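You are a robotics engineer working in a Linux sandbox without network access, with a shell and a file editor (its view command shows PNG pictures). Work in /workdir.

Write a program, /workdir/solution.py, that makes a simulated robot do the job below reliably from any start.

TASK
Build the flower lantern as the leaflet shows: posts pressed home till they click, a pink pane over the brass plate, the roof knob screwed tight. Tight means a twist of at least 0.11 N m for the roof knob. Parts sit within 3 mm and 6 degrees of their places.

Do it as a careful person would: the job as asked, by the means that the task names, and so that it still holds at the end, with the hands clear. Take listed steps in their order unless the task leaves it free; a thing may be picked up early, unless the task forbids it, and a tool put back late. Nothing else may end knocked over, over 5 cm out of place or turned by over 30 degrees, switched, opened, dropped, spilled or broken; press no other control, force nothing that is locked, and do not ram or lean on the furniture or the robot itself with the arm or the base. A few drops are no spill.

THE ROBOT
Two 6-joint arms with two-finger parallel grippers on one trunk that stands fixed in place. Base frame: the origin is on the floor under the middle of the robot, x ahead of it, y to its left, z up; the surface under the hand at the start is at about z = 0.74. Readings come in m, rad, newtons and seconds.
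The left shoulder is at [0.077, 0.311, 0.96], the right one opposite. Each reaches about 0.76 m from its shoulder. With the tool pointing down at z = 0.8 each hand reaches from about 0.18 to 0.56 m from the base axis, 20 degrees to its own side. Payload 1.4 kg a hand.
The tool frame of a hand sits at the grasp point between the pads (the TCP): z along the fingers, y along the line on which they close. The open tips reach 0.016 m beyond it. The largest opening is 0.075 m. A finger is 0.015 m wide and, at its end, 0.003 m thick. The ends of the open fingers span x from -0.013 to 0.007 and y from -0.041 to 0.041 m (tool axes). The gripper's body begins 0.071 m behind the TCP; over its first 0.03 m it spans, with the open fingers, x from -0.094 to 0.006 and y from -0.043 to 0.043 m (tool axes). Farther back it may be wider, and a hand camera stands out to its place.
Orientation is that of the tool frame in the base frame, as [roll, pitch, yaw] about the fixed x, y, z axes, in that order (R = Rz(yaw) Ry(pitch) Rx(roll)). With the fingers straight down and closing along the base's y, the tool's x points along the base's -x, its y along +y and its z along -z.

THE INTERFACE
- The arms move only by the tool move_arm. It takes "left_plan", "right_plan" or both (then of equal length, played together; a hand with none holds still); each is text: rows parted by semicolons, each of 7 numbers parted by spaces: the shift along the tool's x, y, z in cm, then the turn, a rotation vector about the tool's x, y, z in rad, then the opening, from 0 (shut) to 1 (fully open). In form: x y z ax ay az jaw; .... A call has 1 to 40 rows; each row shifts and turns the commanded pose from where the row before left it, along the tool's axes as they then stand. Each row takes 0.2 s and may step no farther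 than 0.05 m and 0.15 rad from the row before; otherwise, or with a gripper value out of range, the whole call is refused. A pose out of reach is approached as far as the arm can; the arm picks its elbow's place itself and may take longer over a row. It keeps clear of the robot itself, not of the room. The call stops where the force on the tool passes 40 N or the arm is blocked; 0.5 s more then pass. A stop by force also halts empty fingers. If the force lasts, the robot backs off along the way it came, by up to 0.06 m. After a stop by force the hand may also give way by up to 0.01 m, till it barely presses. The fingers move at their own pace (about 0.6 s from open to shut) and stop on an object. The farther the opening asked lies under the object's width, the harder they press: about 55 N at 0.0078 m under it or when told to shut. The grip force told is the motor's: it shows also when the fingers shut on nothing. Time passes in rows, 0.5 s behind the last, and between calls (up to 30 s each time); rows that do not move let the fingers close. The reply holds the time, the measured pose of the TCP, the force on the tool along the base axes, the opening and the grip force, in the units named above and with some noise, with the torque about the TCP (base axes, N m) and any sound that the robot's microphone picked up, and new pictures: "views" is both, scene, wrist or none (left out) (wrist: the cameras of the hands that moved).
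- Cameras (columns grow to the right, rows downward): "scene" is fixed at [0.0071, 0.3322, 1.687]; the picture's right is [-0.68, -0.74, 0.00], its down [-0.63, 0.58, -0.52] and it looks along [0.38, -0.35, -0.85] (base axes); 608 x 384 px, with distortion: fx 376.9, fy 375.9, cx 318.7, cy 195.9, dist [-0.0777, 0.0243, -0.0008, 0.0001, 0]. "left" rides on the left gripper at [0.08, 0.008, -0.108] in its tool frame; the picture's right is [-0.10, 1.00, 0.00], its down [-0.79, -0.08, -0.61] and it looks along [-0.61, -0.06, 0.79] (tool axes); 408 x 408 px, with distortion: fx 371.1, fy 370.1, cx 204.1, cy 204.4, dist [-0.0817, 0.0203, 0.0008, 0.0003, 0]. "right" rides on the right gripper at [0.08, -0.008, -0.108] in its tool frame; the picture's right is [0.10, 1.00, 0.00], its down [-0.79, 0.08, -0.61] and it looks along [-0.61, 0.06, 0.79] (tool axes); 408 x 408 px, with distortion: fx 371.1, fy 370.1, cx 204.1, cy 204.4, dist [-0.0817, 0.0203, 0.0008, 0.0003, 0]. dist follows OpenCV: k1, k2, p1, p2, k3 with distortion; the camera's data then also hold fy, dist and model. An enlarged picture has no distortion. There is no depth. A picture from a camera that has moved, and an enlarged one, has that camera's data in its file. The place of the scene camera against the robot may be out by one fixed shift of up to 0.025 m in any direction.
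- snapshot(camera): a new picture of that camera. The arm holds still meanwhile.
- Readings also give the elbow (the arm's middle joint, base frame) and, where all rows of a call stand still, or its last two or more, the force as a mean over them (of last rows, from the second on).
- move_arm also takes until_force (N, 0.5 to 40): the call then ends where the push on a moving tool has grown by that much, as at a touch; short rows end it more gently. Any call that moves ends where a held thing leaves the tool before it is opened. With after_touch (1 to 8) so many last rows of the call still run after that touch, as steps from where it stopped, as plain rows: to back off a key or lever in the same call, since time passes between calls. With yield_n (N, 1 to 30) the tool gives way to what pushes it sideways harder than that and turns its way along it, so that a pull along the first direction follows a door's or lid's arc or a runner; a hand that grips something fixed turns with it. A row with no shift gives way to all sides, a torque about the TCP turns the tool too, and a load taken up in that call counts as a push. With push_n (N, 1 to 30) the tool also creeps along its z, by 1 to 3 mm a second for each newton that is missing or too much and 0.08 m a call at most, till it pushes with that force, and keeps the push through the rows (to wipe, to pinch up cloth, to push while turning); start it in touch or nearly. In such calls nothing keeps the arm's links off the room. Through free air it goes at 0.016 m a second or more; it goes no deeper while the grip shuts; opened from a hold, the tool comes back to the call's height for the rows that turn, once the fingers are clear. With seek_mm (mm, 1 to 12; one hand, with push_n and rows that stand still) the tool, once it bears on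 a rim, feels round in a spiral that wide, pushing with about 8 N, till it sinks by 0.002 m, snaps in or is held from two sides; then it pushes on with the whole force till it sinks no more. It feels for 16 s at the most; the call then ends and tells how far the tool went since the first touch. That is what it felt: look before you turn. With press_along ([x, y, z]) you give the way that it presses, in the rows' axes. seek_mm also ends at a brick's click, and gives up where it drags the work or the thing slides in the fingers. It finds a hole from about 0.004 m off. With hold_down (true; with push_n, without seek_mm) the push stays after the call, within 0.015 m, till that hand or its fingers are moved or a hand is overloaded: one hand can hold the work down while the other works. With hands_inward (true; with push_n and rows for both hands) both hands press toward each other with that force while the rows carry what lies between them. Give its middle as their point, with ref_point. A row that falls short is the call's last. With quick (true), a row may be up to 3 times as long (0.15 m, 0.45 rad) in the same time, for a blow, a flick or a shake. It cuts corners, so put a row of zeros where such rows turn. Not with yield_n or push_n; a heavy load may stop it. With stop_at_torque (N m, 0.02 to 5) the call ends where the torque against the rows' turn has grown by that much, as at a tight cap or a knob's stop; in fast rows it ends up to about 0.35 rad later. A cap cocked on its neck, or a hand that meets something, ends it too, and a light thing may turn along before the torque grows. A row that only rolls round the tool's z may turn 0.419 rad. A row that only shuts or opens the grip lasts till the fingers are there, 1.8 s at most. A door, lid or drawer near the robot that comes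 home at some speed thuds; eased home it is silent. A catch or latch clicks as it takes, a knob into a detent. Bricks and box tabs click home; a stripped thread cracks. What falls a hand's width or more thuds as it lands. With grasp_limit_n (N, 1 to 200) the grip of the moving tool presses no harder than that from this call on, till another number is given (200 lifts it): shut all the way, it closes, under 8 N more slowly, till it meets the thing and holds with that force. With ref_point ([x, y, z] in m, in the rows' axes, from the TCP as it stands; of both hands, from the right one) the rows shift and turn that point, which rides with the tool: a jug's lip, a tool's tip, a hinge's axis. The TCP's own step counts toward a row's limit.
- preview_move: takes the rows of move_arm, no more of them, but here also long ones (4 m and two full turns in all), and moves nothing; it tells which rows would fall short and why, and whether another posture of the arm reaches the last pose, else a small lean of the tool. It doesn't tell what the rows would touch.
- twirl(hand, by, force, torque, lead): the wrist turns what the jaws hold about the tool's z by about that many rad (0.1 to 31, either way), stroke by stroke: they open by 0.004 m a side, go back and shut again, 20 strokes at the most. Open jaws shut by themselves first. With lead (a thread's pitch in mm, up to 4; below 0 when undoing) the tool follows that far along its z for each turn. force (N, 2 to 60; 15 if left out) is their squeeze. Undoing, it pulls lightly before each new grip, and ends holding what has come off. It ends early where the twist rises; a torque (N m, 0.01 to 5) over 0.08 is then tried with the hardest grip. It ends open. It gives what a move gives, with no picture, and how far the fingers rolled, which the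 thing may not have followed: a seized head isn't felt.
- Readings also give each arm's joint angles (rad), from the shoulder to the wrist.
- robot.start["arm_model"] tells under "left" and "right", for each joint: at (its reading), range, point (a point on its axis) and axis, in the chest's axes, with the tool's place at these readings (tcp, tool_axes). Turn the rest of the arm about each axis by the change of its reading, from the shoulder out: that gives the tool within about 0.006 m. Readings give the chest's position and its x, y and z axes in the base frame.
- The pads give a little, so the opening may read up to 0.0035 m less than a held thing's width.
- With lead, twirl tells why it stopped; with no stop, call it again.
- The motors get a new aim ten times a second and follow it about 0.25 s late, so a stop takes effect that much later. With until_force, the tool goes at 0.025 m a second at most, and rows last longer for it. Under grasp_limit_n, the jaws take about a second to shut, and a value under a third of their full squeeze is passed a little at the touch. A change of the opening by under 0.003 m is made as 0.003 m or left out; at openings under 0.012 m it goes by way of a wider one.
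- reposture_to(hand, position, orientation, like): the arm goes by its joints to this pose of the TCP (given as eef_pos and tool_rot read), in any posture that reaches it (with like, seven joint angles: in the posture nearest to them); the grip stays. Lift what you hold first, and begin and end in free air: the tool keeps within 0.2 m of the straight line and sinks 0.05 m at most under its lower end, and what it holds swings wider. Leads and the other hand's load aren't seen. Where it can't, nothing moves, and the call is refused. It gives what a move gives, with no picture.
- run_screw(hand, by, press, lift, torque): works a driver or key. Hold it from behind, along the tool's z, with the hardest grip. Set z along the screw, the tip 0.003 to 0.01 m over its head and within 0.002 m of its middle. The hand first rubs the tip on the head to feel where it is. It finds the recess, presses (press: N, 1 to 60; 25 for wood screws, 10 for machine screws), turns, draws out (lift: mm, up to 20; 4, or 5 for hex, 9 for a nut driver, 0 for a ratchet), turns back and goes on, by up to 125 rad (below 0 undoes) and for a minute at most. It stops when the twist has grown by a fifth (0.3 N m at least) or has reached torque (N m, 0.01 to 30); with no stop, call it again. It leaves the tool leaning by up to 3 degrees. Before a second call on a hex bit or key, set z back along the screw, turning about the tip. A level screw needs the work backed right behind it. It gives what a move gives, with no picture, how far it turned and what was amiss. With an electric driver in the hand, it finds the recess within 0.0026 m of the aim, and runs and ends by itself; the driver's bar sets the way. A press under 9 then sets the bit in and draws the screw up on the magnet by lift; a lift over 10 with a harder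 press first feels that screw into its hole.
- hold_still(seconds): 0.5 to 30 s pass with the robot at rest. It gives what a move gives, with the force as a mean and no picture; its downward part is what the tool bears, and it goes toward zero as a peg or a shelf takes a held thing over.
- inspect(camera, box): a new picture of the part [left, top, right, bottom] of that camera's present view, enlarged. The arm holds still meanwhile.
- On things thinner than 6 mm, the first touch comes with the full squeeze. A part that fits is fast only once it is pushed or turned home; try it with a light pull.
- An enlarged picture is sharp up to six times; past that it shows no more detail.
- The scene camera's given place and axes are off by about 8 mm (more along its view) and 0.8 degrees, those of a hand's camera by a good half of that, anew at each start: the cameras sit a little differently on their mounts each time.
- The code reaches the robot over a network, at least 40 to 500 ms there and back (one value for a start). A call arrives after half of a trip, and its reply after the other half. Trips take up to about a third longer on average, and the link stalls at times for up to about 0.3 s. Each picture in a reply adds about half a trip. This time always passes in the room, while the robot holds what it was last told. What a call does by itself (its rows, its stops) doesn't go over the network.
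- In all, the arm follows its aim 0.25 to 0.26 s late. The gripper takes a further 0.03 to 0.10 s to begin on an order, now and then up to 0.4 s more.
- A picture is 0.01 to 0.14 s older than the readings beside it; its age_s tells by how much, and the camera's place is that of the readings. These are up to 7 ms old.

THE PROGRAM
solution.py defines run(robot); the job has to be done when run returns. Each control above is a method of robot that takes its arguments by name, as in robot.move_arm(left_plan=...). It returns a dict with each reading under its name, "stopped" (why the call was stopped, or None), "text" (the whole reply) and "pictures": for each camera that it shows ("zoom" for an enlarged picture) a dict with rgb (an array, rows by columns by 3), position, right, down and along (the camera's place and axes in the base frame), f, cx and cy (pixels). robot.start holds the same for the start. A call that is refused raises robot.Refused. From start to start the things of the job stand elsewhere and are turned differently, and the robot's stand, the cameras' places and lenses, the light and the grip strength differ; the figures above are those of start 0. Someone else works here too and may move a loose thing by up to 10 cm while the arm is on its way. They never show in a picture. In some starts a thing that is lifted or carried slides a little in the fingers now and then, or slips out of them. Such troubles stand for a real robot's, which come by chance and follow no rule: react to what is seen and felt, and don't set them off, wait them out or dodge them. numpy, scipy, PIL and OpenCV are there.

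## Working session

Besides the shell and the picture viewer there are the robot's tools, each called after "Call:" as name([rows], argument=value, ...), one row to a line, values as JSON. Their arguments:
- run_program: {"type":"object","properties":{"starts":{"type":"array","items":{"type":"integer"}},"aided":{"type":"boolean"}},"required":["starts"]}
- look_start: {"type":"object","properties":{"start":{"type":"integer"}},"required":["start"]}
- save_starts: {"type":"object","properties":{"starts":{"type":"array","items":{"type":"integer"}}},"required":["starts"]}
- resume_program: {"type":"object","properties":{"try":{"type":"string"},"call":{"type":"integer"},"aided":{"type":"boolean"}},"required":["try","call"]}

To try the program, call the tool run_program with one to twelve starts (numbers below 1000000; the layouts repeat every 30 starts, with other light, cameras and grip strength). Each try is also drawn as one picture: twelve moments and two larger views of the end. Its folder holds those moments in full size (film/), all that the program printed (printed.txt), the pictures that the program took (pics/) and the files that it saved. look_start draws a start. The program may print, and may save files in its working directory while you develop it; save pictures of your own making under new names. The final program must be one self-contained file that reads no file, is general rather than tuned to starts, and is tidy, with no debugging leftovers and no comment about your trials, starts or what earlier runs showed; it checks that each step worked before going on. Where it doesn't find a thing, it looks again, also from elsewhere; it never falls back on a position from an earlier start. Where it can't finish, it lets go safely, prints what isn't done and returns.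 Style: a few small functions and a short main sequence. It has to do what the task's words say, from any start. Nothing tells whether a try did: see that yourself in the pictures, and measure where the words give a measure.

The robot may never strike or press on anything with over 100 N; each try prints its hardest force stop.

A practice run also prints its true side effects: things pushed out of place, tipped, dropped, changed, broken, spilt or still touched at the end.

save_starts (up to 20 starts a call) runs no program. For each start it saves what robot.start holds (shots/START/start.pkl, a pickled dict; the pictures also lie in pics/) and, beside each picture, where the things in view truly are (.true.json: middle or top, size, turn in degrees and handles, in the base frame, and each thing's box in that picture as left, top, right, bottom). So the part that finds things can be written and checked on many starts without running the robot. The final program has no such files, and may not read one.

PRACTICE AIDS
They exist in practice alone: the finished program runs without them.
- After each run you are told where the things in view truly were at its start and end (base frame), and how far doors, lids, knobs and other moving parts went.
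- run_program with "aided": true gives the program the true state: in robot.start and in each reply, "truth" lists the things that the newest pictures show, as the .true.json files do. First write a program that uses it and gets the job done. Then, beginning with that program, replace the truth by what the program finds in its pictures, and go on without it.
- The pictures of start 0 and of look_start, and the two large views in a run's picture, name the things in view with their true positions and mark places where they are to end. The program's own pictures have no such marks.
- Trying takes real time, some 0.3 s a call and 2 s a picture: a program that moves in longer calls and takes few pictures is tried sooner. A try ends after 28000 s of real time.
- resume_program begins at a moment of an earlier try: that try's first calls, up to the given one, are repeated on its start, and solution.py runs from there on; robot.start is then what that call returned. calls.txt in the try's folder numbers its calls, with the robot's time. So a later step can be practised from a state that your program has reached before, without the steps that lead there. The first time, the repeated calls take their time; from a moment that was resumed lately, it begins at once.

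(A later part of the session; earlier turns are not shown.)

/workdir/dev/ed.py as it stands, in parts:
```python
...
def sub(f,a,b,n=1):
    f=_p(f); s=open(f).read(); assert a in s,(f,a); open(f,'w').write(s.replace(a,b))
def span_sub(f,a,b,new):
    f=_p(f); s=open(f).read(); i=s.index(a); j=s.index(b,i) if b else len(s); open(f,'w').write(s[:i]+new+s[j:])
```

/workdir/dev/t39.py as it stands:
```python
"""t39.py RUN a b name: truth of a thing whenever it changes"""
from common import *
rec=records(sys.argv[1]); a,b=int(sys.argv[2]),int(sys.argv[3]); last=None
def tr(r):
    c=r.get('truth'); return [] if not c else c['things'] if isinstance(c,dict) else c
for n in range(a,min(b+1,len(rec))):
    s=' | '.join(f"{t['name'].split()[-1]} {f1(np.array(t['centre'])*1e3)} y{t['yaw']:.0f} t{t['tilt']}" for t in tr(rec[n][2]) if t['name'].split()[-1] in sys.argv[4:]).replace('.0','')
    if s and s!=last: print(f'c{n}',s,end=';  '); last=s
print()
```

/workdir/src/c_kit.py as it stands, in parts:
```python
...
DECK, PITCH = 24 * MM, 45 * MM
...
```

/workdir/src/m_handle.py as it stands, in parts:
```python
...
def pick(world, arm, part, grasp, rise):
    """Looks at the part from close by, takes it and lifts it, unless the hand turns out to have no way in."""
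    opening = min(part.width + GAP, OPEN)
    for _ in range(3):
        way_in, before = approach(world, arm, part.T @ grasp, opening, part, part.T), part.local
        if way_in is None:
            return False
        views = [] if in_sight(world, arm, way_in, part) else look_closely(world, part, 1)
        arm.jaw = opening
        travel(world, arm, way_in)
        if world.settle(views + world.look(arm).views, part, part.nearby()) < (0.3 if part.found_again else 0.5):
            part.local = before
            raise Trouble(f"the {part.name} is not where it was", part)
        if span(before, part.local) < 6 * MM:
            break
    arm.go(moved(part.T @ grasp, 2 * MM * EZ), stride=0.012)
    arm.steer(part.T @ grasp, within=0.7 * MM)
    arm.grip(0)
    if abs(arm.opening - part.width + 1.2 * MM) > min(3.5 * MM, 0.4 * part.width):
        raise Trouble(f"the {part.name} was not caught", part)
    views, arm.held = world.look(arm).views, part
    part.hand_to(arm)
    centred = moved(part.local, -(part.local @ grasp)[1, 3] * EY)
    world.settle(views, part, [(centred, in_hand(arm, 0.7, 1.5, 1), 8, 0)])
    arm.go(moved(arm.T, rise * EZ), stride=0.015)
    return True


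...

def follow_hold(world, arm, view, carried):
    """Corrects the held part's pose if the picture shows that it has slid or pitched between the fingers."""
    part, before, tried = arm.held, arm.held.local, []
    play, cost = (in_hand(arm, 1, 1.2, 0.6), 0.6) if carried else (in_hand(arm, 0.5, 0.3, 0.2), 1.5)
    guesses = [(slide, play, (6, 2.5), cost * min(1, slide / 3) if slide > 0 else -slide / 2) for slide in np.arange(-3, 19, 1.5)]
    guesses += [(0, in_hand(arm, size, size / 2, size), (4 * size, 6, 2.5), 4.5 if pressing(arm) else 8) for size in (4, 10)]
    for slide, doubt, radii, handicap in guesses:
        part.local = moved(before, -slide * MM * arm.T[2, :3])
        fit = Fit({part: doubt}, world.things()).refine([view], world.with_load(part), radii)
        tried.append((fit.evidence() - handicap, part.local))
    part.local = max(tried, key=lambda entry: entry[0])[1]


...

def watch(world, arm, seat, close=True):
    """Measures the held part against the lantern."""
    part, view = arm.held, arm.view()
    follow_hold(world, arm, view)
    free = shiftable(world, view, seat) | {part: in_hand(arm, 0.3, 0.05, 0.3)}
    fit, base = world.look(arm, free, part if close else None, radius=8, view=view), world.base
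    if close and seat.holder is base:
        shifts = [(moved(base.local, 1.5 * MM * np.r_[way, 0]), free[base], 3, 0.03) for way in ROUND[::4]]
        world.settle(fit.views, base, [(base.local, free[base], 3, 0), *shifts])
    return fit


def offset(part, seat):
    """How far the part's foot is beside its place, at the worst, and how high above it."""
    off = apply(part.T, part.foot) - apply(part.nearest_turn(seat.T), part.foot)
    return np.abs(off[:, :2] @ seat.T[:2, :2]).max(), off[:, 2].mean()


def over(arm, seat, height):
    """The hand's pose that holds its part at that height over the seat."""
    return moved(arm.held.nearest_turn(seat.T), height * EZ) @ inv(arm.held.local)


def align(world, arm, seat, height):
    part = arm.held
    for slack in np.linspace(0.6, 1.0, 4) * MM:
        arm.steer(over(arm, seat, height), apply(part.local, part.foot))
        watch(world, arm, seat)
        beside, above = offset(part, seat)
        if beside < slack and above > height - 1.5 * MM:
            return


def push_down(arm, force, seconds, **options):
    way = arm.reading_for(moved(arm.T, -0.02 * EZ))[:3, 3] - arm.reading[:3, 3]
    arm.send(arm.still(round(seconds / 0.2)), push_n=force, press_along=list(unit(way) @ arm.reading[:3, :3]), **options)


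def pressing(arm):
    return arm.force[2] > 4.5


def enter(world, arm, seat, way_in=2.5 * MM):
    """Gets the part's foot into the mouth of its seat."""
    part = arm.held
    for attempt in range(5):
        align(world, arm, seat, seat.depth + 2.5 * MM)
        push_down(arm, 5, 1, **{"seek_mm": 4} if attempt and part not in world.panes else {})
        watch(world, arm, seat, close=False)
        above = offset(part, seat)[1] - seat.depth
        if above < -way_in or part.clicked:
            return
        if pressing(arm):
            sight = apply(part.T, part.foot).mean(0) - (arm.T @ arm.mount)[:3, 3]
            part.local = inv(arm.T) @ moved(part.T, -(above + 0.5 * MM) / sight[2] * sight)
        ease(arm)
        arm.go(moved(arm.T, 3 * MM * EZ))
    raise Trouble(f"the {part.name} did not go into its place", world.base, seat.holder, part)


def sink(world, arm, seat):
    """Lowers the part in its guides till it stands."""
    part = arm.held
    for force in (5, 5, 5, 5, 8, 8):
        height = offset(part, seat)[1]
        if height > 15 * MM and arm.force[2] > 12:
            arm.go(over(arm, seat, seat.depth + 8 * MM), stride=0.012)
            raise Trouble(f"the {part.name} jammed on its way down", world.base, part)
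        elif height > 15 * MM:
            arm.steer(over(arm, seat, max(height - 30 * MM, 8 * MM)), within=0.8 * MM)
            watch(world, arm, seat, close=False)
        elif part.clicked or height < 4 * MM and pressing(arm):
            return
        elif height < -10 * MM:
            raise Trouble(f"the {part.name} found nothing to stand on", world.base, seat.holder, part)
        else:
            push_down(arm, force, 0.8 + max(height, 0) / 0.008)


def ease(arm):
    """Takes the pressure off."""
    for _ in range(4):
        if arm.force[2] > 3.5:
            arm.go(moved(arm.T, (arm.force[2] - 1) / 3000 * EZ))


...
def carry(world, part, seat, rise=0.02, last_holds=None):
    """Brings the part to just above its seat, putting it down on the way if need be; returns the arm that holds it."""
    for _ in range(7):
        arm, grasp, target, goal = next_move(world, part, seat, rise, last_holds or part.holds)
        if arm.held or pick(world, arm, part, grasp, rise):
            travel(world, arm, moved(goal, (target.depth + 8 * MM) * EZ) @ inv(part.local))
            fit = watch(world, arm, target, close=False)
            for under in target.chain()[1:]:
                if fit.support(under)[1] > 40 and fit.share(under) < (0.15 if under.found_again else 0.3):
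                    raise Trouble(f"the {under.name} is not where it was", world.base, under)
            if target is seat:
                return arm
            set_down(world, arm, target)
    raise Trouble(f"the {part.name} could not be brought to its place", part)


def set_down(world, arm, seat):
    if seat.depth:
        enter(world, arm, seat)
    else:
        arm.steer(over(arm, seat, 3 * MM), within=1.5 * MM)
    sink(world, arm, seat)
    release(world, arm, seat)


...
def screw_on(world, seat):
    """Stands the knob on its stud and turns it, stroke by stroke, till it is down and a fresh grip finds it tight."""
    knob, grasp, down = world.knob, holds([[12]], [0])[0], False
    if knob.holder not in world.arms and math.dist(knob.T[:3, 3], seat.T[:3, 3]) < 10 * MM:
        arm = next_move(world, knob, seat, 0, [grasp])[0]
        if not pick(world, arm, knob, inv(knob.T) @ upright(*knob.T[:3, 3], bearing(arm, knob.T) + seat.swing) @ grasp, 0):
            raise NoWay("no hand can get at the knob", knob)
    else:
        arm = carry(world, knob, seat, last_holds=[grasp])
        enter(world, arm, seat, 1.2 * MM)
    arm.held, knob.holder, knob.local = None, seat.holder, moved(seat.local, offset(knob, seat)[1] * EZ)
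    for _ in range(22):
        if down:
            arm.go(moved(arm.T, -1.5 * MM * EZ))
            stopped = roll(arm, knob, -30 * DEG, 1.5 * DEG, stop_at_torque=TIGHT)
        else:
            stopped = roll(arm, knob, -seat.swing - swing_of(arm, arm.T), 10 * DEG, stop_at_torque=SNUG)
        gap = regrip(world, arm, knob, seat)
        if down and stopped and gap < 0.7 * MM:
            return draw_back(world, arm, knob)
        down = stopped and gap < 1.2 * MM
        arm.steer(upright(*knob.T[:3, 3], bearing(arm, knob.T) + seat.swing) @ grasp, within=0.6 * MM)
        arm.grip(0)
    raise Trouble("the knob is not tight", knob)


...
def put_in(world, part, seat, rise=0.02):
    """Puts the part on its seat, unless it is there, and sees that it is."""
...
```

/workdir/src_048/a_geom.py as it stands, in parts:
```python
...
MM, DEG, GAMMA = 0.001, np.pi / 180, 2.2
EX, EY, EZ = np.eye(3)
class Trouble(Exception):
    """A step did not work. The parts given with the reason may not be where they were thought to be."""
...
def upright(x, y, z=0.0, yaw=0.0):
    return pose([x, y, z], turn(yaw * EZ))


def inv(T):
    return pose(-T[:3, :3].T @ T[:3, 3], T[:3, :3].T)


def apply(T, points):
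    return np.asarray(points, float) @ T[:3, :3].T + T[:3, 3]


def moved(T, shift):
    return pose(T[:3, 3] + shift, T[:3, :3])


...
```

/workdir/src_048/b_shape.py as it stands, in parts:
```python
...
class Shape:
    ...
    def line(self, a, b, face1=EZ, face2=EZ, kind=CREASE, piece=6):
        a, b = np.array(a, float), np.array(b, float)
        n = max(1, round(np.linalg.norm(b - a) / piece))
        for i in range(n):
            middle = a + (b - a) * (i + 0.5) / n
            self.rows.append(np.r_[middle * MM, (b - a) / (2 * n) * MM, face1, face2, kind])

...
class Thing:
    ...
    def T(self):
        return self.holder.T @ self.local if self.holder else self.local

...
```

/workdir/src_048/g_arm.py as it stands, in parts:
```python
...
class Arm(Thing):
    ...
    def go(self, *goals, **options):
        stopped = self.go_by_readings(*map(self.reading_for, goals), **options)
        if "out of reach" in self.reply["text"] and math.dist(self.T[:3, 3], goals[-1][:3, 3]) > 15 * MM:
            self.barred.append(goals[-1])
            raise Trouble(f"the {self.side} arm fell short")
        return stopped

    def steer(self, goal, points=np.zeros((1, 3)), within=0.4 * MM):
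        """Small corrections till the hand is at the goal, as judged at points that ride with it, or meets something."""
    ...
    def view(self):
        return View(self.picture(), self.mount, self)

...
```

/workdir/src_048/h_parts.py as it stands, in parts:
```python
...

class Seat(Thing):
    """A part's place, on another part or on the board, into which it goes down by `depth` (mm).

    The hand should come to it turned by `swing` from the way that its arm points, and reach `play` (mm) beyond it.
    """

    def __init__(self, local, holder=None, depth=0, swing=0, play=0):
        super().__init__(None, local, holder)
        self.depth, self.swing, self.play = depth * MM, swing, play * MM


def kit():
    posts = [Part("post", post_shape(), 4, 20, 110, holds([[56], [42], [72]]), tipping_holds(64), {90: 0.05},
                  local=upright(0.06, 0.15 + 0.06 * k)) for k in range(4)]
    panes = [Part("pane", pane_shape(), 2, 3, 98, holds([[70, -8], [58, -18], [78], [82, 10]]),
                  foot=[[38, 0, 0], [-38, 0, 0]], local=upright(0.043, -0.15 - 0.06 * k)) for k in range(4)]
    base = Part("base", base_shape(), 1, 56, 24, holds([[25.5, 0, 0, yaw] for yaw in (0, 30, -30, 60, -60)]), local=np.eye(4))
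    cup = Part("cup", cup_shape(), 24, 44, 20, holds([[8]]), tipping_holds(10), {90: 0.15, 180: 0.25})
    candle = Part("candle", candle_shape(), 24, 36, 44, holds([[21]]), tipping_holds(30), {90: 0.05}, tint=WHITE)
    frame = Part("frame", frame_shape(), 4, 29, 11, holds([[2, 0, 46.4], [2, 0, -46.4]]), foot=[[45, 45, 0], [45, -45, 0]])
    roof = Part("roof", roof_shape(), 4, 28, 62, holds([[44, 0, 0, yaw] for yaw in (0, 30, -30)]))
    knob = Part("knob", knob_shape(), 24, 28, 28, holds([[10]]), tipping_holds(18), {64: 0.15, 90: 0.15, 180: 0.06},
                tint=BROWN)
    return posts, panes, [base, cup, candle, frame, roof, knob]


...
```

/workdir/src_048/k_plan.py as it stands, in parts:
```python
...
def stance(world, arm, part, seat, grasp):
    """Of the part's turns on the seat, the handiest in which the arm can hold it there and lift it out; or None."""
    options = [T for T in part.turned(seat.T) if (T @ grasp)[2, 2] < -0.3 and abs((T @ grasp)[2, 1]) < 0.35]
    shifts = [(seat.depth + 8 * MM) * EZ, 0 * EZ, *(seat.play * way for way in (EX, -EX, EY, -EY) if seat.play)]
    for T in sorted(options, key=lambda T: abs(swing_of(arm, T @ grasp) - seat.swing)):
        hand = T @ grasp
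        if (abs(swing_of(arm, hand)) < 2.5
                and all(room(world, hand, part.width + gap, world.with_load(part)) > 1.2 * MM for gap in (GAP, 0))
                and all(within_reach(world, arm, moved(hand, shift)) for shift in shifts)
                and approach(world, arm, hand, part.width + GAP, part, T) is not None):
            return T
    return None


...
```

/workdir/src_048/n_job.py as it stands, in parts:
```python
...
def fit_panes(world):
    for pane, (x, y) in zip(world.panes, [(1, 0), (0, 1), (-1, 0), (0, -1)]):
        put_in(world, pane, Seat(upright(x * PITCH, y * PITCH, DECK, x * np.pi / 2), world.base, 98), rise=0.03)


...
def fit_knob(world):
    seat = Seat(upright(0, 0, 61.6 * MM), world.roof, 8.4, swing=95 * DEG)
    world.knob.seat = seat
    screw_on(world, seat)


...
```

```bash
cd /workdir && cat src/a_geom.py src/d_vision.py; cat dev/tr.py dev/dbg.py dev/x7.py dev/build.py
```

```text
import math
from contextlib import suppress
from functools import cache
from itertools import zip_longest

import cv2
import numpy as np
from scipy.linalg import block_diag
from scipy.ndimage import gaussian_filter1d
from scipy.spatial import ConvexHull
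from scipy.spatial.transform import Rotation

MM, DEG, GAMMA = 0.001, np.pi / 180, 2.2
EX, EY, EZ = np.eye(3)


class Trouble(Exception):
    """A step did not work. The parts given with the reason may not be where they were thought to be."""

    def __init__(self, reason, *parts):
        super().__init__(reason)
        self.parts = parts


class NoWay(Trouble):
    """No arm can make a move."""


# ---------------------------------------------------------------- geometry

def turn(vector):
    return cv2.Rodrigues(np.array(vector, float))[0]


def turn_vector(R):
    return Rotation.from_matrix(R[:3, :3]).as_rotvec()


def pose(position=(0, 0, 0), R=np.eye(3)):
    T = np.eye(4)
    T[:3, :3], T[:3, 3] = R, position
    return T


def upright(x, y, z=0.0, yaw=0.0):
    return pose([x, y, z], turn(yaw * EZ))


def inv(T):
    return pose(-T[:3, :3].T @ T[:3, 3], T[:3, :3].T)


def apply(T, points):
    return np.asarray(points, float) @ T[:3, :3].T + T[:3, 3]


def moved(T, shift):
    return pose(T[:3, 3] + shift, T[:3, :3])


def nudge(step):
    """The pose of a small step: three shifts, then a rotation vector."""
    return pose(step[:3], turn(step[3:]))


def step_of(T):
    return np.r_[T[:3, 3], turn_vector(T)]


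def unit(v):
    return v / np.maximum(np.linalg.norm(v, axis=-1, keepdims=True), 1e-12)


def spread(shift_mm, turn_deg):
    return np.r_[np.broadcast_to(shift_mm, 3) * MM, np.broadcast_to(turn_deg, 3) * DEG]


def yaw_of(T):
    return np.arctan2(T[1, 0] - T[0, 1], T[0, 0] + T[1, 1])


def lean_of(T):
    return np.arccos(np.clip(T[2, 2], -1, 1))


def wrap(angle, period):
    return (angle + period / 2) % period - period / 2


# ---------------------------------------------------------------- fitting shapes to pictures

def on_level(T, rays, height=0.0):
    """Where the rays of a camera at pose T meet a level plane."""
    rays = rays @ T[:3, :3].T
    return T[:3, 3] + rays * (T[2, 3] - height) / np.maximum(-rays[:, 2:], 0.05)


class View(Thing):
    """A picture and the pose of its camera, which rides on a hand."""

    def __init__(self, picture, local, holder=None):
        super().__init__(None, local, holder)
        self.hand = [Thing(holder.shape, inv(local), self)] if holder else []
        self.rgb = np.asarray(picture["rgb"], np.float32)
        self.light = self.rgb ** GAMMA
        self.focal = np.array([picture["f"], picture.get("fy", picture["f"])])
        self.centre = np.array([picture["cx"], picture["cy"]])
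        self.dist = np.array(picture.get("dist", np.zeros(5)), float)
        self.size = np.array(self.rgb.shape[1::-1])

    def pixels(self, local):
        xy = np.clip(local[..., :2] / np.maximum(local[..., 2:], 1e-3), -1.5, 1.5)
        x, y = xy[..., 0], xy[..., 1]
        k1, k2, p1, p2 = self.dist[:4]
        r2 = x * x + y * y
        radial = 1 + r2 * (k1 + r2 * k2)
        bent = [x * radial + 2 * p1 * x * y + p2 * (r2 + 2 * x * x), y * radial + 2 * p2 * x * y + p1 * (r2 + 2 * y * y)]
        return np.stack(bent, -1) * self.focal + self.centre

    def project(self, points):
        return self.pixels(apply(inv(self.T), points))

    def rays(self, pixels):
        """Directions of the pixels in the camera's axes."""
        plain = (np.asarray(pixels, float).reshape(-1, 1, 2) - self.centre) / self.focal
        xy = cv2.undistortPoints(plain, np.eye(3), self.dist).reshape(-1, 2)
        return np.c_[xy, np.ones(len(xy))]

    def inside(self, pixels, margin=3):
        return np.all((pixels > margin) & (pixels < self.size - 1 - margin), -1)

    def colours(self, pixels, image=None):
        grid = pixels.reshape(-1, pixels.shape[-2], 2).astype(np.float32)
        values = cv2.remap(self.rgb if image is None else image, grid, None, cv2.INTER_LINEAR,
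                           borderMode=cv2.BORDER_REPLICATE)
        return values.reshape(pixels.shape[:-1] + values.shape[2:])

    def heights(self, things=()):
        """Per pixel, the height at which it shows the hand, one of the things or the table."""
        columns, rows = np.meshgrid(*(np.arange(2, size, 4) for size in self.size))
        ground = on_level(self.T, self.rays(np.dstack([columns, rows])), -MAT_THICK)
        heights = relief(self.T[:3, 3], ground, [*self.hand, *things]).reshape(rows.shape)
        return cv2.resize(heights.astype(np.float32), tuple(self.size), interpolation=cv2.INTER_NEAREST)

    def tinted(self, weights):
        """Per pixel, from 0 to 1, how much more of a tint it has than its surroundings."""
        tint = np.log(cv2.blur(self.rgb, (3, 3)) + 15) @ weights
        level = np.clip(100 * (tint - np.percentile(tint, 70)), 0, 255).astype(np.uint8)
        return np.clip((level - 3.0 - cv2.medianBlur(level, 151)) / 9, 0, 1).astype(np.float32)

    def at(self, image, points, others):
        """The image's values at those of the points that are in sight."""
        pixels = self.project(points)
        seen = self.inside(pixels) & ~hidden(self.T[:3, 3], points, [*self.hand, *others])
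        return self.colours(pixels, image)[seen]

    def visible(self, thing, others):
        """Indices of the thing's edge pieces that this camera should see."""
        shape, T, eye = thing.shape, thing.T, self.T[:3, 3]
        points = apply(T, shape.middle)
        ahead = (points - eye) @ self.T[:3, 2] > 0.03
        index = np.flatnonzero(shape.facing(apply(inv(T), eye)) & ahead & self.inside(self.project(points)))
        for end in (-0.7, 0.7):
            ends = apply(T, shape.middle[index] + end * shape.half[index])
            index = index[~hidden(eye, ends, [*self.hand, *others])] if len(index) else index
        return index


class Edges:
    """The edges that a picture shows near the places where a thing's edge pieces are expected."""

    def __init__(self, view, thing, others, radius):
        index = view.visible(thing, others)
        shape = thing.shape
        a, b = (view.project(apply(thing.T, shape.middle[index] + s * shape.half[index])) for s in (-1, 1))
        long_enough = np.linalg.norm(b - a, axis=1) > 1.5
        self.view, self.thing, self.radius, self.index = view, thing, radius, index[long_enough]
        self.points, half = shape.middle[self.index], (b - a)[long_enough] / 2
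        self.ruling = shape.kind[self.index] == RULING
        self.normal = unit(half[:, ::-1] * [-1, 1])
        self.origin = view.project(apply(thing.T, self.points))
        self.weight = np.minimum(1, np.linalg.norm(half, axis=1) / 3)
        self.miss = np.full(len(self.index), np.inf)
        if len(self.index):
            self.search(half, radius)

    def search(self, half, radius):
        across = np.arange(-radius - 3, radius + 3.1, 0.5)
        along = np.linspace(-0.7, 0.7, 5)
        grid = (self.origin[:, None, None] + along[:, None, None] * half[:, None, None]
                + across[:, None] * self.normal[:, None, None])
        profile = self.view.colours(grid, self.view.light).mean(1)
        level = GAMMA * (gaussian_filter1d(profile.mean(2), 4, axis=1) + 25 ** GAMMA)
        step = np.linalg.norm(gaussian_filter1d(profile, 1.3, axis=1, order=1), axis=2)
        ridge = -5 * gaussian_filter1d(profile.mean(2), 2.2, axis=1, order=2)
        response = np.where(self.ruling[:, None], ridge, step)
        left, top, right = response[:, :-2], response[:, 1:-1], response[:, 2:]
        peak = (top > left) & (top >= right) & (np.abs(across[1:-1]) <= radius)
        strength = np.where(peak, top / level[:, 1:-1], 0)
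        place = across[1:-1] + 0.25 * (right - left) / np.maximum(2 * top - left - right, 1e-6)
        best = np.argsort(-strength, 1)[:, :4]
        self.places = np.take_along_axis(place, best, 1)
        self.sure = np.clip((np.take_along_axis(strength, best, 1) - 0.015) / 0.05, 0, 1)

    def equations(self, scale):
        """Rows, misses and weights of the pieces for a small motion of the thing in the board's frame."""
        view, world = self.view, apply(self.thing.T, self.points)
        local = apply(inv(view.T), world)
        offset = ((view.pixels(local) - self.origin) * self.normal).sum(1)
        misses = self.places - offset[:, None]
        votes = self.sure / (1 + (misses / scale) ** 2) ** 2
        pick = np.arange(len(votes)), votes.argmax(1)
        self.miss = np.where(self.sure[pick] > 0.1, misses[pick], np.inf)
        gain = self.normal * view.focal / local[:, 2:]
        push = np.c_[gain, -(gain * local[:, :2]).sum(1) / local[:, 2]] @ view.T[:3, :3].T
        return np.c_[push, np.cross(world, push)], misses[pick], votes[pick] * self.weight


class Fit:
    """Adjusts poses till things lie on the pictures' edges.

    `free` maps each thing or camera that may move to how far it may be off: six deviations or their covariance.
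    """

    def __init__(self, free, others=()):
        self.nodes, self.others, self.edges = list(free), others, []
        self.expected = [node.local.copy() for node in free]
        self.prior = block_diag(*(np.linalg.inv(doubt) if doubt.ndim > 1 else np.diag(doubt ** -2)
                                  for doubt in free.values()))

    def refine(self, views, things, radii, anchors=()):
        """Looks for the things' edges within each radius in turn; the anchors are in their places already."""
        others = list(dict.fromkeys([*things, *anchors, *self.others]))
        for radius in radii:
            found = [Edges(view, thing, others, min(radius, 3) if thing in anchors else radius)
                     for view in views for thing in [*things, *anchors]]
            self.edges = [edges for edges in found if len(edges.index)]
            for narrowing in np.geomspace(0.7, 0.2, 5):
                self.improve(narrowing)
        return self

    def undo(self):
        for node, local in zip(self.nodes, self.expected):
            node.local = local

    def improve(self, narrowing):
        astray = np.concatenate([step_of(inv(local) @ node.local) for node, local in zip(self.nodes, self.expected)])
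        H, g = self.prior, -self.prior @ astray
        for edges in self.edges:
            scale = max(0.7, narrowing * edges.radius)
            rows, misses, weights = edges.equations(scale)
            J = np.zeros((len(rows), len(g)))
            for i, node in enumerate(self.nodes):
                sign = (node in edges.thing.chain()) - (node in edges.view.chain())
                R, p = node.T[:3, :3], node.T[:3, 3]
                J[:, 6 * i:6 * i + 6] = sign * np.c_[rows[:, :3] @ R, (rows[:, 3:] - np.cross(p, rows[:, :3])) @ R]
            weights = weights / max(1.0, scale) ** 2
            H, g = H + J.T @ (weights[:, None] * J), g + J.T @ (weights * misses)
        self.covariance = np.linalg.inv(H)
        for node, step in zip(self.nodes, (self.covariance @ g).reshape(-1, 6)):
            node.local = node.local @ nudge(step)

    def doubt(self, node):
        i = 6 * self.nodes.index(node)
        return self.covariance[i:i + 6, i:i + 6]

    def support(self, *things):
        """How many of the things' pieces lie on an edge, and how many were looked for."""
        hits = [np.abs(edges.miss) < 1 for edges in self.edges if edges.thing in things]
        return sum(int(hit.sum()) for hit in hits), sum(len(hit) for hit in hits)

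    def share(self, *things):
        hits, sought = self.support(*things)
        return hits / (sought + 3)

    def evidence(self):
        """How well those pieces lie on edges that would move in the picture if the things rose or sank."""
        total = 0
        for edges in self.edges:
            rows, _, votes = edges.equations(1.6)
            crowd = (np.linalg.norm(edges.origin - edges.origin[:, None], axis=2) < 5) @ edges.weight
            total += np.minimum(1, 2 * MM * np.abs(rows[:, 2])) / np.maximum(crowd, 1) @ (votes - 0.3 * edges.weight)
        return total
traced('next_move', lambda o, W, p, g, *a: log('  chose', o[0].side, '' if o[2] is g else 'REST', 'tilt', f1(tilt_of(o[1])), f1(o[1][:3, 3] / MM), 'headings', f1([heading(p.T @ o[1]) / DEG, heading(o[3] @ o[1]) / DEG])))
traced('put_in', lambda o, W, p, s, *a, **k: log('  FINAL', p.name, seat_err(p, s)), lambda W, p, *a, **k: (checkpoint(W, p.name), log('==', p.name, 'c', _G['robot'].n, 't', _G['robot'].last['time_s'])))
traced('align', lambda o, W, arm, s, h: log('  aligned', seat_err(arm.held, s), f1(arm.force)))
def _pd(o, arm, force, s, **k):
    if arm.held and _G.get('seat'): log('  pushed', force, seat_err(arm.held, _G['seat']), f1(arm.force))
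traced('push_down', _pd)
traced('carry', None, lambda W, p, seat, *a, **k: _G.update(seat=seat))
traced('set_down', None, lambda W, arm, seat, *a, **k: _G.update(seat=seat))
traced('enter', lambda o, W, arm, s, *a: log('  entered', seat_err(arm.held, s), f1(arm.force)))
traced('sink', lambda o, W, arm, s: log('  sunk', seat_err(arm.held, s), f1(arm.force)))
traced('pick', lambda o, W, arm, p, g, r: log('  picked', o, arm.opening, sd(inv(g) @ inv(p.local))))
traced('press_home', None, lambda W, p, seat: (_G.update(seat=seat), checkpoint(W, 'press')))
def _fh(W, arm, view): _G['fh'] = arm.held.local
def _fh2(o, W, arm, view):
    d = step_of(inv(_G['fh']) @ arm.held.local) / spread(1, 1)
    if np.abs(d).max() > .6: log('  SHIFTED', f1(d))
traced('follow_hold', _fh2, _fh)
traced('locate', lambda o, W, views, p, seats: log('  located', p.name, f'lead {o[0]:.2f} {o[1]:.2f}', len(views), 'on', getattr(p.holder, 'name', None), f1(apply(p.T, p.centre) / MM), 'lean', f1(lean_of(p.T) / DEG), 'yaw', f1(yaw_of(p.T) / DEG)))
traced('showing', lambda o, W, v, t, p, *a: log('  showing', p.name, f'{o:.2f}'))
traced('recover', None, lambda W, ps: ps and (checkpoint(W, 'recover'), log('  FIND', [p.name for p in ps], 'c', _G['robot'].n)))
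traced('set_aside', None, lambda W, p, *a, **k: (checkpoint(W, p.name), log('== aside', p.name, 'c', _G['robot'].n)))
def print(*a, _print=print, **k): _print(*a, **k); log('  SAID', *a, 'c', _G['robot'].n)
traced('regrip', lambda o, W, arm, k, s: log('  gap', f1(o / MM), 'roof', f1(yaw_of(W.roof.local) / DEG), 'base', sd(W.base.T)))
traced('roll', lambda o, arm, k, a, *r, **kw: kw and log('  rolled', f1(a / DEG), o, arm.reply[arm.side + '_moment'], f1(arm.force)))


import pickle, sys, time, os, traceback
np.set_printoptions(precision=1, suppress=True, linewidth=200)
_log = open('log.txt', 'w', buffering=1)
_G = dict(n=0, W=None, robot=None, pics=True)
def log(*a): _log.write(' '.join(map(str, a)) + '\n')
def f1(v): return ','.join(f'{x:.1f}' for x in np.ravel(v))
def sd(T): return f1(step_of(T) / spread(1, 1))
def truths(r):
    c = r['truth']; return c['things'] if isinstance(c, dict) else c
class Recorder:
    def __init__(self, robot):
        self.r, self.Refused, self.start, self.f, self.n = robot, robot.Refused, robot.start, open('rec.pkl', 'wb'), 0
        self.put('start', {}, robot.start); _G['robot'] = self; self.last = robot.start
    def put(self, name, kw, reply):
        d = dict(reply); d['pictures'] = {c: {**p, 'rgb': cv2.imencode('.png', np.ascontiguousarray(p['rgb']), [16, 1])[1]} for c, p in (reply.get('pictures') or {}).items()}
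        pickle.dump((name, kw, d), self.f); self.f.flush()
    def __getattr__(self, name):
        def call(**kw):
            reply = getattr(self.r, name)(**kw); self.put(name, kw, reply); self.n += 1; self.last = reply if 'time_s' in reply else self.last
            if reply.get('pictures'): self.lastpic = reply
            extra = [l for l in reply['text'].split('\n') if not l.startswith(('stops so far', 'time_s', 'left_', 'right_', 'chest', 'left joints', 'right joints', 'truth')) and name not in ('snapshot', 'inspect')]
            if extra or reply['stopped']: log(f'    c{self.n}', name, {k: v for k, v in kw.items() if 'plan' not in k and k != 'press_along'}, ' | '.join(extra)[:600 if name == 'twirl' else 200])
            return reply
        return call
def overlay(fit, view):
    im = (255 * (view.rgb[..., ::-1] / 255.) ** 0.7).astype(np.uint8).copy()
    for e in fit.edges:
        if e.view is not view: continue
        s = e.thing.shape
        a, b = (view.project(apply(e.thing.T, s.middle[e.index] + t * s.half[e.index])) for t in (-.5, .5))
        for p, q, m in zip(a, b, e.miss):
            c = (0, 255, 0) if abs(m) < 1 else (0, 0, 255) if np.isfinite(m) else (255, 128, 0)
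            cv2.line(im, tuple((p * 16).astype(int)), tuple((q * 16).astype(int)), c, 1, cv2.LINE_AA, 4)
    return im
def dump_state(W):
    allt = [W.board] + W.posts + W.panes + W.loose + W.arms
    ix = lambda t: None if t is None else allt.index(t)
    return dict(parts=[(None if p.local is None else p.local.copy(), ix(p.holder), (p.name, getattr(p, 'clicked', 0), getattr(p, 'fitted', 0), (p.seat.local, ix(p.seat.holder), p.seat.depth) if hasattr(p, 'seat') else None)) for p in allt], stand=W.stand.local,
                arms=[dict(state=a.calibration.state.copy(), P=a.calibration.P.copy(), mount=a.mount, jaw=a.jaw, held=ix(a.held), located=a.located, angles=a.angles, reading=a.reading, opening=a.opening) for a in W.arms])
def load_state(W, st):
    allt = [W.board] + W.posts + W.panes + W.loose + W.arms
    for p, (local, h, name) in zip(allt, st['parts']): p.local, p.holder, p.clicked = local, None if h is None else allt[h], name[1] is True
    for p, (local, h, name) in zip(allt, st['parts']):
        if len(name) > 2 and name[3]: p.fitted, p.seat = name[2], Seat(name[3][0], None if name[3][1] is None else allt[name[3][1]], name[3][2] / MM)
    for a, d in zip(W.arms, st['arms']):
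        a.calibration.state, a.calibration.P = d['state'], d['P']; a.held = None if d['held'] is None else allt[d['held']]
        for k in ('mount', 'jaw', 'located', 'angles', 'reading', 'opening'): setattr(a, k, d[k])
        a.shape = hand_shape(a.opening); a.errors = a.calibration.errors(a.angles, a.calibration.state)
_states = open('states.pkl', 'wb')
def checkpoint(W, tag):
    pickle.dump((_G['robot'].n, tag, dump_state(W)), _states); _states.flush()
def read_states(run):
    out = []
    with open(f'/workdir/runs/{run}/states.pkl', 'rb') as f:
        while True:
            try: out.append(pickle.load(f))
            except EOFError: return out
def resumed(robot, run, call):
    with open(f'/workdir/runs/{run}/rec.pkl', 'rb') as f: st = pickle.load(f)[2]
    st['pictures'] = {c: {**p, 'rgb': cv2.imdecode(p['rgb'], 1)} for c, p in st['pictures'].items()}
    now, robot.start = robot.start, st; robot.n = call
    robot.f.seek(0); robot.f.truncate()
    with open(f'/workdir/runs/{run}/rec.pkl', 'rb') as f:
        for i in range(call + 1):
            r = pickle.load(f)
            if 'left_opening' in r[2]: now = robot.last = r[2]
            pickle.dump(r if i == 0 else (r[0], r[1], {**r[2], 'pictures': {}}), robot.f)
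    W = World(robot); load_state(W, [s for n, t, s in read_states(run) if n == call][-1])
    for a in W.arms: a.read(now)
    if W.base.holder is None: W.base.local = upright(*W.base.T[:2, 3], 0, yaw_of(W.base.T))
    return W
_look = World.look
def look(self, arm, *a, **k):
    _G['W'] = self; checkpoint(self, 'look'); c = _G['robot'].n; fit = _look(self, arm, *a, **k); _G['n'] += 1
    who = sys._getframe(1).f_code.co_name
    views = fit.views
    if _G['pics']:
        for i, v in enumerate(views): cv2.imwrite(f'n{c:04d}{"abcde"[i]}.jpg', overlay(fit, v))
    sup = lambda *t: '%d/%d' % fit.support(*t)
    log(f'  n{c:04d}', who, arm.side[0], 'board', sup(self.board), '' if fit.anchored else 'ADRIFT', sd(inv(fit.expected[0]) @ arm.local),
        *[f'| {p.name} {sup(p)} {sd(inv(e) @ p.local)}' for p, e in list(zip(fit.nodes, fit.expected))[1:]])
    return fit
World.look = look
_settle = World.settle
def settle(self, views, part, guesses):
    a = part.T; s = _settle(self, views, part, guesses)
    if not isinstance(part.holder, Arm) and sys._getframe(1).f_code.co_name != 'locate': log('  settled', part.name, f'{s:.2f}', sd(inv(a) @ part.T))
    return s
World.settle = settle
def traced(name, after=None, before=None):
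    fn = globals()[name]
    def wrapper(*a, **k):
        if before: before(*a, **k)
        out = fn(*a, **k)
        if after: after(out, *a, **k)
        return out
    globals()[name] = wrapper
def seat_err(part, seat): return sd(inv(part.nearest_turn(seat.T)) @ part.T)
def tilt_of(T): return np.arctan2(-T[2, 0], -T[2, 2]) / DEG
RESUME = None
def _wrap(name, fn):
    def step(W):
        log('#####', name, 'c', _G['robot'].n, 'cpu', round(time.process_time()), 'real', round(time.time() - _T0))
        try: fn(W)
        except Trouble: raise
        except BaseException: log(traceback.format_exc()); raise
        checkpoint(W, name)
    return step
STEPS = {name: _wrap(name, fn) for name, fn in STEPS.items()}
_run, _T0 = run, time.time()
def run(robot):
    global World
    robot = Recorder(robot)
    if RESUME:
        W = resumed(robot, *RESUME[:2]); World = lambda robot: W
        for name in list(STEPS)[:RESUME[2]]: del STEPS[name]
    _run(robot); log('END c', robot.n, 'cpu', round(time.process_time()), 'real', round(time.time() - _T0))
#!/usr/bin/env python3
"""build.py [extra files | python lines...]: src/*.py (+extras) -> solution.py"""
import sys,glob,ast
s=''.join(open(f).read() for f in sorted(glob.glob('/workdir/src/*.py')))+''.join(open('/workdir/dev/'+a).read() if a.endswith('.py') else a+'\n' for a in sys.argv[1:])
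ast.parse(s); open('/workdir/solution.py','w').write(s)
```

```bash
cd /workdir/dev && cat ed.py && python3 - <<'E'
from ed import *
sub('m_handle.py', '''    arm.go(moved(arm.T, rise * EZ), stride=0.015)
    return True
''', '''    lift(world, arm, part.T[2, 3] + rise)
    return True


def lift(world, arm, height):
    """Draws the held part straight up till it is seen to be at about that height."""
    for _ in range(3):
        if arm.held.T[2, 3] < height - 6 * MM:
            arm.go(moved(arm.T, (height - arm.held.T[2, 3]) * EZ), stride=0.015)
            follow_hold(world, arm, arm.view(), carried=True)
''')
sub('m_handle.py', '''def watch(world, arm, seat, close=True):''', '''def watch(world, arm, seat, close=False, carried=False):''')
sub('m_handle.py', '''    follow_hold(world, arm, view)
''', '''    follow_hold(world, arm, view, carried)
''')
span_sub('m_handle.py', 'def align(', 'def push_down(', '''def align(world, arm, seat):
    """Brings the part's foot just over the mouth of its seat; it stays above the seat's top till it is nearly in line."""
    part = arm.held
    for slack in np.linspace(0.6, 1.1, 5) * MM:
        height = (seat.depth if offset(part, seat)[0] < 2 * MM else seat.top) + 2.5 * MM
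        arm.steer(over(arm, seat, height), apply(part.local, part.foot))
        watch(world, arm, seat, close=True)
        beside, above = offset(part, seat)
        if beside < slack and 1 * MM < above - seat.depth < 7 * MM:
            return


''')
span_sub('m_handle.py', 'def enter(', 'def sink(', '''def enter(world, arm, seat):
    """Gets the part's foot into the mouth of its seat. Where it meets the rim, that tells how far off the foot is."""
    part = arm.held
    for attempt in range(5):
        align(world, arm, seat)
        push_down(arm, 5, 0.8 + seat.bite / 0.01, **{"seek_mm": 4} if attempt and part not in world.panes else {})
        watch(world, arm, seat)
        above = offset(part, seat)[1] - seat.depth
        if above < -seat.bite or part.clicked:
            return
        if pressing(arm) and abs(above + 0.5 * MM) < 4.5 * MM:
            sight = apply(part.T, part.foot).mean(0) - (arm.T @ arm.mount)[:3, 3]
            part.local = inv(arm.T) @ moved(part.T, -(above + 0.5 * MM) / sight[2] * sight)
        ease(arm)
        arm.go(moved(arm.T, 3 * MM * EZ))
    raise Trouble(f"the {part.name} did not go into its place", world.base, seat.holder, part)


''')
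sub('m_handle.py', "arm.go(over(arm, seat, seat.depth + 8 * MM), stride=0.012)", "arm.go(over(arm, seat, seat.top + 8 * MM), stride=0.012)")
sub('m_handle.py', '''within=0.8 * MM)
            watch(world, arm, seat, close=False)''', '''within=0.8 * MM)
            watch(world, arm, seat)''')
sub('m_handle.py', '''(target.depth + 8 * MM) * EZ) @ inv(part.local))
            fit = watch(world, arm, target, close=False)''', '''(target.top + 8 * MM) * EZ) @ inv(part.local))
            fit = watch(world, arm, target, carried=True)''')
sub('m_handle.py', "enter(world, arm, seat, 1.2 * MM)", "enter(world, arm, seat)")
sub('k_plan.py', "shifts = [(seat.depth + 8 * MM) * EZ", "shifts = [(seat.top + 8 * MM) * EZ")
span_sub('h_parts.py', 'class Seat(', 'def kit(', '''class Seat(Thing):
    """A part's place, on another part or on the board, into which it goes down by `depth` (lengths in mm).

    The part is clear of all round it at the height `top`, and surely in the seat's mouth once it is `bite` deep.
    The hand should come to it turned by `swing` from the way that its arm points, and reach `play` beyond it.
    """

    def __init__(self, local, holder=None, depth=0, top=0, bite=2.5, swing=0, play=0):
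        super().__init__(None, local, holder)
        self.depth, self.top, self.bite = depth * MM, max(top, depth) * MM, bite * MM
        self.swing, self.play = swing, play * MM


''')
sub('n_job.py', '''        put_in(world, pane, Seat(upright(x * PITCH, y * PITCH, DECK, x * np.pi / 2), world.base, 98), rise=0.03)''',
'''        seat = Seat(upright(x * PITCH, y * PITCH, DECK, x * np.pi / 2), world.base, 98, top=108, bite=9)
        put_in(world, pane, seat, rise=0.03)''')
sub('n_job.py', "world.roof, 8.4, swing=95 * DEG)", "world.roof, 8.4, bite=1.2, swing=95 * DEG)")
E
sed -i "s/^traced('align', lambda o, W, arm, s, h:/traced('align', lambda o, W, arm, s:/; s/^def _fh(W, arm, view):/def _fh(W, arm, view, *a, **k):/; s/^def _fh2(o, W, arm, view):/def _fh2(o, W, arm, view, *a, **k):/" tr.py
grep -n "close=False" ../src/*.py; ./build.py dbg.py tr.py x7.py; cat all.sh t18.py fake.py; tail -40 ../runs/048_start83/log.txt | cut -c1-200
```

```text
import os
def _p(f): return next(p for p in ('/workdir/'+f,'/workdir/src/'+f,'/workdir/dev/'+f) if os.path.exists(p))
def sub(f,a,b,n=1):
    f=_p(f); s=open(f).read(); assert a in s,(f,a); open(f,'w').write(s.replace(a,b))
def span_sub(f,a,b,new):
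    f=_p(f); s=open(f).read(); i=s.index(a); j=s.index(b,i) if b else len(s); open(f,'w').write(s[:i]+new+s[j:])
../src/m_handle.py:72:def watch(world, arm, seat, close=False, carried=False):
export OMP_NUM_THREADS=1; (timeout 575 python3 $1 $(seq 0 2 28) > /tmp/a.txt 2>&1 &  timeout 575 python3 $1 $(seq 1 2 29) > /tmp/b.txt 2>&1; wait); cat /tmp/a.txt /tmp/b.txt | sed 's/post://g; s/pane://g'
from fake import *
import traceback
_nm=common.next_move
def nm(W,p,seat,*a):
    o=_nm(W,p,seat,*a); print(f' {p.name[:4]}:{o[0].side[0]}{tilt_of(o[3]@o[1]):.0f}'+('' if o[2] is seat else '*'),end='',flush=True); return o
common.next_move=nm
for s in map(int,sys.argv[1:]):
    W,R=fake_world(s); t=time.time(); print(s,end='')
    if s==10: W.knob.local=W.knob.local@pose([0,0,.028],turn(np.pi*EX))
    if s==19: W.candle.local=W.candle.local@pose([0,0,.018],turn(np.pi/2*EY))@pose([0,0,-.025])
    try:
        for f in list(STEPS.values())[1:]: f(W)
        for a in W.arms: stand_clear(W,a)
    except Trouble as e: print(' !!',e,end='')
    print(' |',f1(W.base.T[:2,3]/MM),R.n,R.rows,f'{R.short:.3f} {time.time()-t:.0f}s',flush=True)
"""Kinematic stand-in: exact arm, no pictures. For testing the planning on the layouts."""
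import common
from common import *
from lay import layout
ST=unpack(records('016')[0][2])
class Fake:
    class Refused(Exception): pass
    def __init__(self):
        self.start=ST; self.n=0; self.s=dict(ST); self.s['stopped']=None; self.C={s:Chain(ST,s) for s in('left','right')}; self.short=0; self.rows=0; self.W=None
        self.T={s:pose(ST[s+'_eef_pos'],Rotation.from_euler('xyz',ST[s+'_tool_rot']).as_matrix()) for s in self.C}; self.last=self.s
    def move_arm(self,**kw):
        self.n+=1; s='left' if 'left_plan' in kw else 'right'; T=self.T[s]
        for r in kw[s+'_plan'].split(';'):
            r=np.array([float(x) for x in r.split()]); T=T@nudge(r[:6]*[.01,.01,.01,1,1,1]); self.rows+=1
            assert np.linalg.norm(r[:3])<5 and np.linalg.norm(r[3:6])<.15 and 0<=r[6]<=1,r
        if 'push_n' in kw:
            arm=self.W.arms[s=='right']; T=moved(T,-min(offset(arm.held,self.seat)[1]-(.0062 if self.seat.swing else 0),.012)*EZ)
        q,e=self.C[s].solve(T); self.short=max(self.short,e); self.T[s]=T; d=self.s=dict(self.s)
        op=r[6]*OPEN
        if op==0: op=self.width-.001
        d[s+'_wrist_force']=[0,0,6*('push_n' in kw)]
        d.update({s+'_eef_pos':T[:3,3],s+'_tool_rot':Rotation.from_matrix(T[:3,:3]).as_euler('xyz'),s+'_joint angles':np.insert(q,2,0),s+'_opening':op,'text':'','heard':'snap' if 'push_n' in kw else None,'stopped':'torque' if 'stop_at_torque' in kw and W_gap(self.W) else None}); return d
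def W_gap(W): return W.knob.local[2,3]<.0622
class NoView:
    def visible(self,*a): return [0]*99
class NoFit:
    views=[type('V',(),dict(T=None))()]
    anchored=True; view=type('V',(),dict(T=None))()
    def share(self,*a): return 1
    def support(self,*a): return 100,100
def fake_world(s):
    L=layout(s); ps=[t['centre'] for t in L if 'post' in t['name']]; pn=[t['centre'] for t in L if 'pane' in t['name']]
    bx=ps[0][0]-.06; by=min(p[1] for p in ps)-.15 if len(ps)==4 else max(p[1] for p in pn)+.152
    R=Fake(); W=World(R); R.W=W; off=np.array([bx,by,.748])
    for a in W.arms: a.calibration.board=pose(-off); a.read(R.s); a.located=True; a.go_by_readings(a.home)
    default=dict(cup=(-.1,.1),candle=(-.1,-.1),knob=(-.16,0))
    if s==2: default=dict(candle=(-.177,.051),knob=(-.212,-.196))
    for p in W.loose[1:]:
        ts=[t for t in L if t['name'].split()[-1]==p.name]
        c,yaw=(np.array(ts[0]['centre'])-off,ts[0]['yaw']) if ts else (None,0)
        if s==2 and p.name in default: c=default[p.name]
        if c is None:
            c=[q for q in ((-.1,.1),(-.1,-.1),(-.16,0),(-.17,.1),(-.1,0)) if vacant(W,q,.035)][0]
        p.local=at_rest(p.shape,upright(c[0],c[1],0,yaw*DEG))
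    def look(arm,parts=None,*a,**k):
        return NoFit()
    W.look=look; common.postures=lambda *a: []; W.settle=lambda views,part,guesses: (setattr(part,'local',guesses[0][0]),1)[1]
    for a in W.arms: a.view=NoView
    return W,R
_pick=common.pick
def pick(world,arm,part,*a,**k): arm.robot.width=part.width; return _pick(world,arm,part,*a,**k)
common.pick=pick
_watch=common.watch
def watch(world,arm,seat,*a,**k): arm.robot.seat=seat; return _watch(world,arm,seat,*a,**k)
common.watch=watch
common.follow_hold=lambda *a: None
World.lacks=lambda *a: False
  n0516 look_from r board 288/304  -0.3,0.2,0.4,0.0,-0.1,0.0
  settled knob 0.81 -0.3,-0.2,-0.0,0.0,0.1,-0.0
  settled knob 0.27 -1.6,4.4,-0.1,-0.1,-0.1,0.0
  settled knob 0.52 1.0,7.9,-0.3,-0.2,0.9,0.0
  settled knob 0.43 1.7,-1.7,-0.6,-2.9,3.6,0.1
  settled knob 0.46 -5.9,7.9,-0.0,1.8,2.2,0.0
  settled knob 0.54 -59.5,43.2,-123.6,87.3,1.0,-41.3
  settled knob 0.75 -0.4,46.2,-133.7,101.1,1.1,1.2
  located knob lead 0.66 0.29 3 on None -150.4,32.5,13.8 lean 90.1 yaw -102.6
##### knob c 517 cpu 193 real 1730
  SAID Trying again, as no arm can bring the knob to its place. c 517
  FIND ['knob'] c 517
  n0518 look_from r board 415/446  0.0,-0.0,0.1,0.1,0.0,-0.1
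  n0520 look_from r board 189/190  -1.2,-0.0,0.2,0.0,-0.2,-0.1
  n0522 look_from r board 288/301  -0.5,0.0,0.6,0.1,-0.1,0.1
  settled knob 0.82 -0.2,-0.1,0.1,-0.4,0.4,-0.1
  settled knob 0.41 -2.8,3.3,-0.2,-0.0,-0.2,-0.0
  settled knob 0.54 0.8,7.9,-0.4,-0.4,1.0,-0.0
  settled knob 0.45 1.1,-1.6,-0.5,1.0,3.4,0.1
  settled knob 0.44 0.4,0.4,0.7,1.6,-0.3,0.0
  settled knob 0.51 -58.9,42.9,-122.2,91.9,1.2,-43.8
  settled knob 0.77 -0.3,46.2,-133.6,101.3,1.4,0.9
  located knob lead 0.54 0.28 3 on None -150.4,32.4,13.8 lean 90.5 yaw -102.3
##### knob c 523 cpu 200 real 1752
  SAID Trying again, as no arm can bring the knob to its place. c 523
  FIND ['knob'] c 523
  n0524 look_from r board 419/450  -0.1,0.3,0.1,0.0,-0.0,-0.1
  n0526 look_from r board 192/193  -1.5,-0.2,-0.0,0.1,-0.2,-0.1
  n0528 look_from r board 285/298  -0.5,0.1,0.5,0.0,-0.1,0.1
  settled knob 0.82 -0.6,0.0,-0.0,0.0,1.0,-0.1
  settled knob 0.51 -3.1,3.1,-0.2,-0.0,-0.2,-0.0
  settled knob 0.49 1.7,7.8,-0.7,-0.7,-0.0,0.0
  settled knob 0.75 -1.1,1.8,0.1,7.2,2.0,-0.3
  settled knob 0.48 -1.5,-0.3,1.8,1.6,-2.1,-0.0
  settled knob 0.53 -59.9,42.9,-123.3,87.6,0.6,-41.0
  settled knob 0.76 -0.5,46.2,-133.5,101.4,1.5,0.9
  located knob lead 0.43 0.33 3 on None -150.3,32.4,14.2 lean 91.5 yaw -102.5
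##### knob c 529 cpu 207 real 1776
  SAID Stopped, as no arm can bring the knob to its place. Not done: knob. c 529
END c 531 cpu 208 real 1783
```

```bash
cd /workdir/dev && grep -n "knob" ../runs/048_start83/log.txt | grep -v "settled knob 0.[0-6]" | cut -c1-180 | head -60; python3 t39.py 048_start83 0 531 knob | head -30
```

```text
48:  settled knob 0.86 -1.3,-1.5,0.2,0.9,0.5,-0.0
56:  located knob lead 0.81 0.31 13 on None -181.2,-193.8,13.8 lean 1.1 yaw -0.0
107:== aside knob c 108
110:  settled knob 0.82 -0.1,0.4,0.1,2.2,-0.1,-0.0
113:  n0119 watch r board 143/149  -0.6,0.5,0.2,0.1,-0.1,-0.1 | base 12/16 -0.0,0.3,0.0,-0.0,0.0,-0.1 | knob 13/27 -0.0,0.0,0.0,-0.0,0.0,0.0
368:##### knob c 499 cpu 176 real 1660
372:  SAID Trying again, as the knob is not where it was. c 501
373:  FIND ['knob'] c 501
385:  settled knob 0.72 -58.2,44.1,-122.0,91.7,-0.4,-45.8
386:  settled knob 0.85 0.5,46.1,-133.2,102.4,0.1,-0.2
387:  located knob lead 0.78 0.16 3 on None -150.2,32.5,13.5 lean 89.9 yaw -102.5
388:##### knob c 510 cpu 186 real 1702
389:  SAID Trying again, as no arm can bring the knob to its place. c 510
390:  FIND ['knob'] c 510
394:  settled knob 0.81 -0.3,-0.2,-0.0,0.0,0.1,-0.0
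400:  settled knob 0.75 -0.4,46.2,-133.7,101.1,1.1,1.2
401:  located knob lead 0.66 0.29 3 on None -150.4,32.5,13.8 lean 90.1 yaw -102.6
402:##### knob c 517 cpu 193 real 1730
403:  SAID Trying again, as no arm can bring the knob to its place. c 517
404:  FIND ['knob'] c 517
408:  settled knob 0.82 -0.2,-0.1,0.1,-0.4,0.4,-0.1
414:  settled knob 0.77 -0.3,46.2,-133.6,101.3,1.4,0.9
415:  located knob lead 0.54 0.28 3 on None -150.4,32.4,13.8 lean 90.5 yaw -102.3
416:##### knob c 523 cpu 200 real 1752
417:  SAID Trying again, as no arm can bring the knob to its place. c 523
418:  FIND ['knob'] c 523
422:  settled knob 0.82 -0.6,0.0,-0.0,0.0,1.0,-0.1
425:  settled knob 0.75 -1.1,1.8,0.1,7.2,2.0,-0.3
428:  settled knob 0.76 -0.5,46.2,-133.5,101.4,1.5,0.9
429:  located knob lead 0.43 0.33 3 on None -150.3,32.4,14.2 lean 91.5 yaw -102.5
430:##### knob c 529 cpu 207 real 1776
431:  SAID Stopped, as no arm can bring the knob to its place. Not done: knob. c 529
c0 knob 312,-294,762 y111 t0;  c115 knob 312,-293,762 y111 t0;  c117 knob 313,-293,781 y111 t0;  c118 knob 367,3,774 y157 t3;  c120 knob 366,1,768 y157 t3;  c121 knob 366,1,762 y157 t2;  c122 knob 366,2,762 y157 t2;  c123 knob 365,2,762 y157 t2;  c124 knob 366,2,762 y157 t2;  c125 knob 366,2,762 y157 t0;  c500 knob 343,-68,762 y169 t93;  
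```

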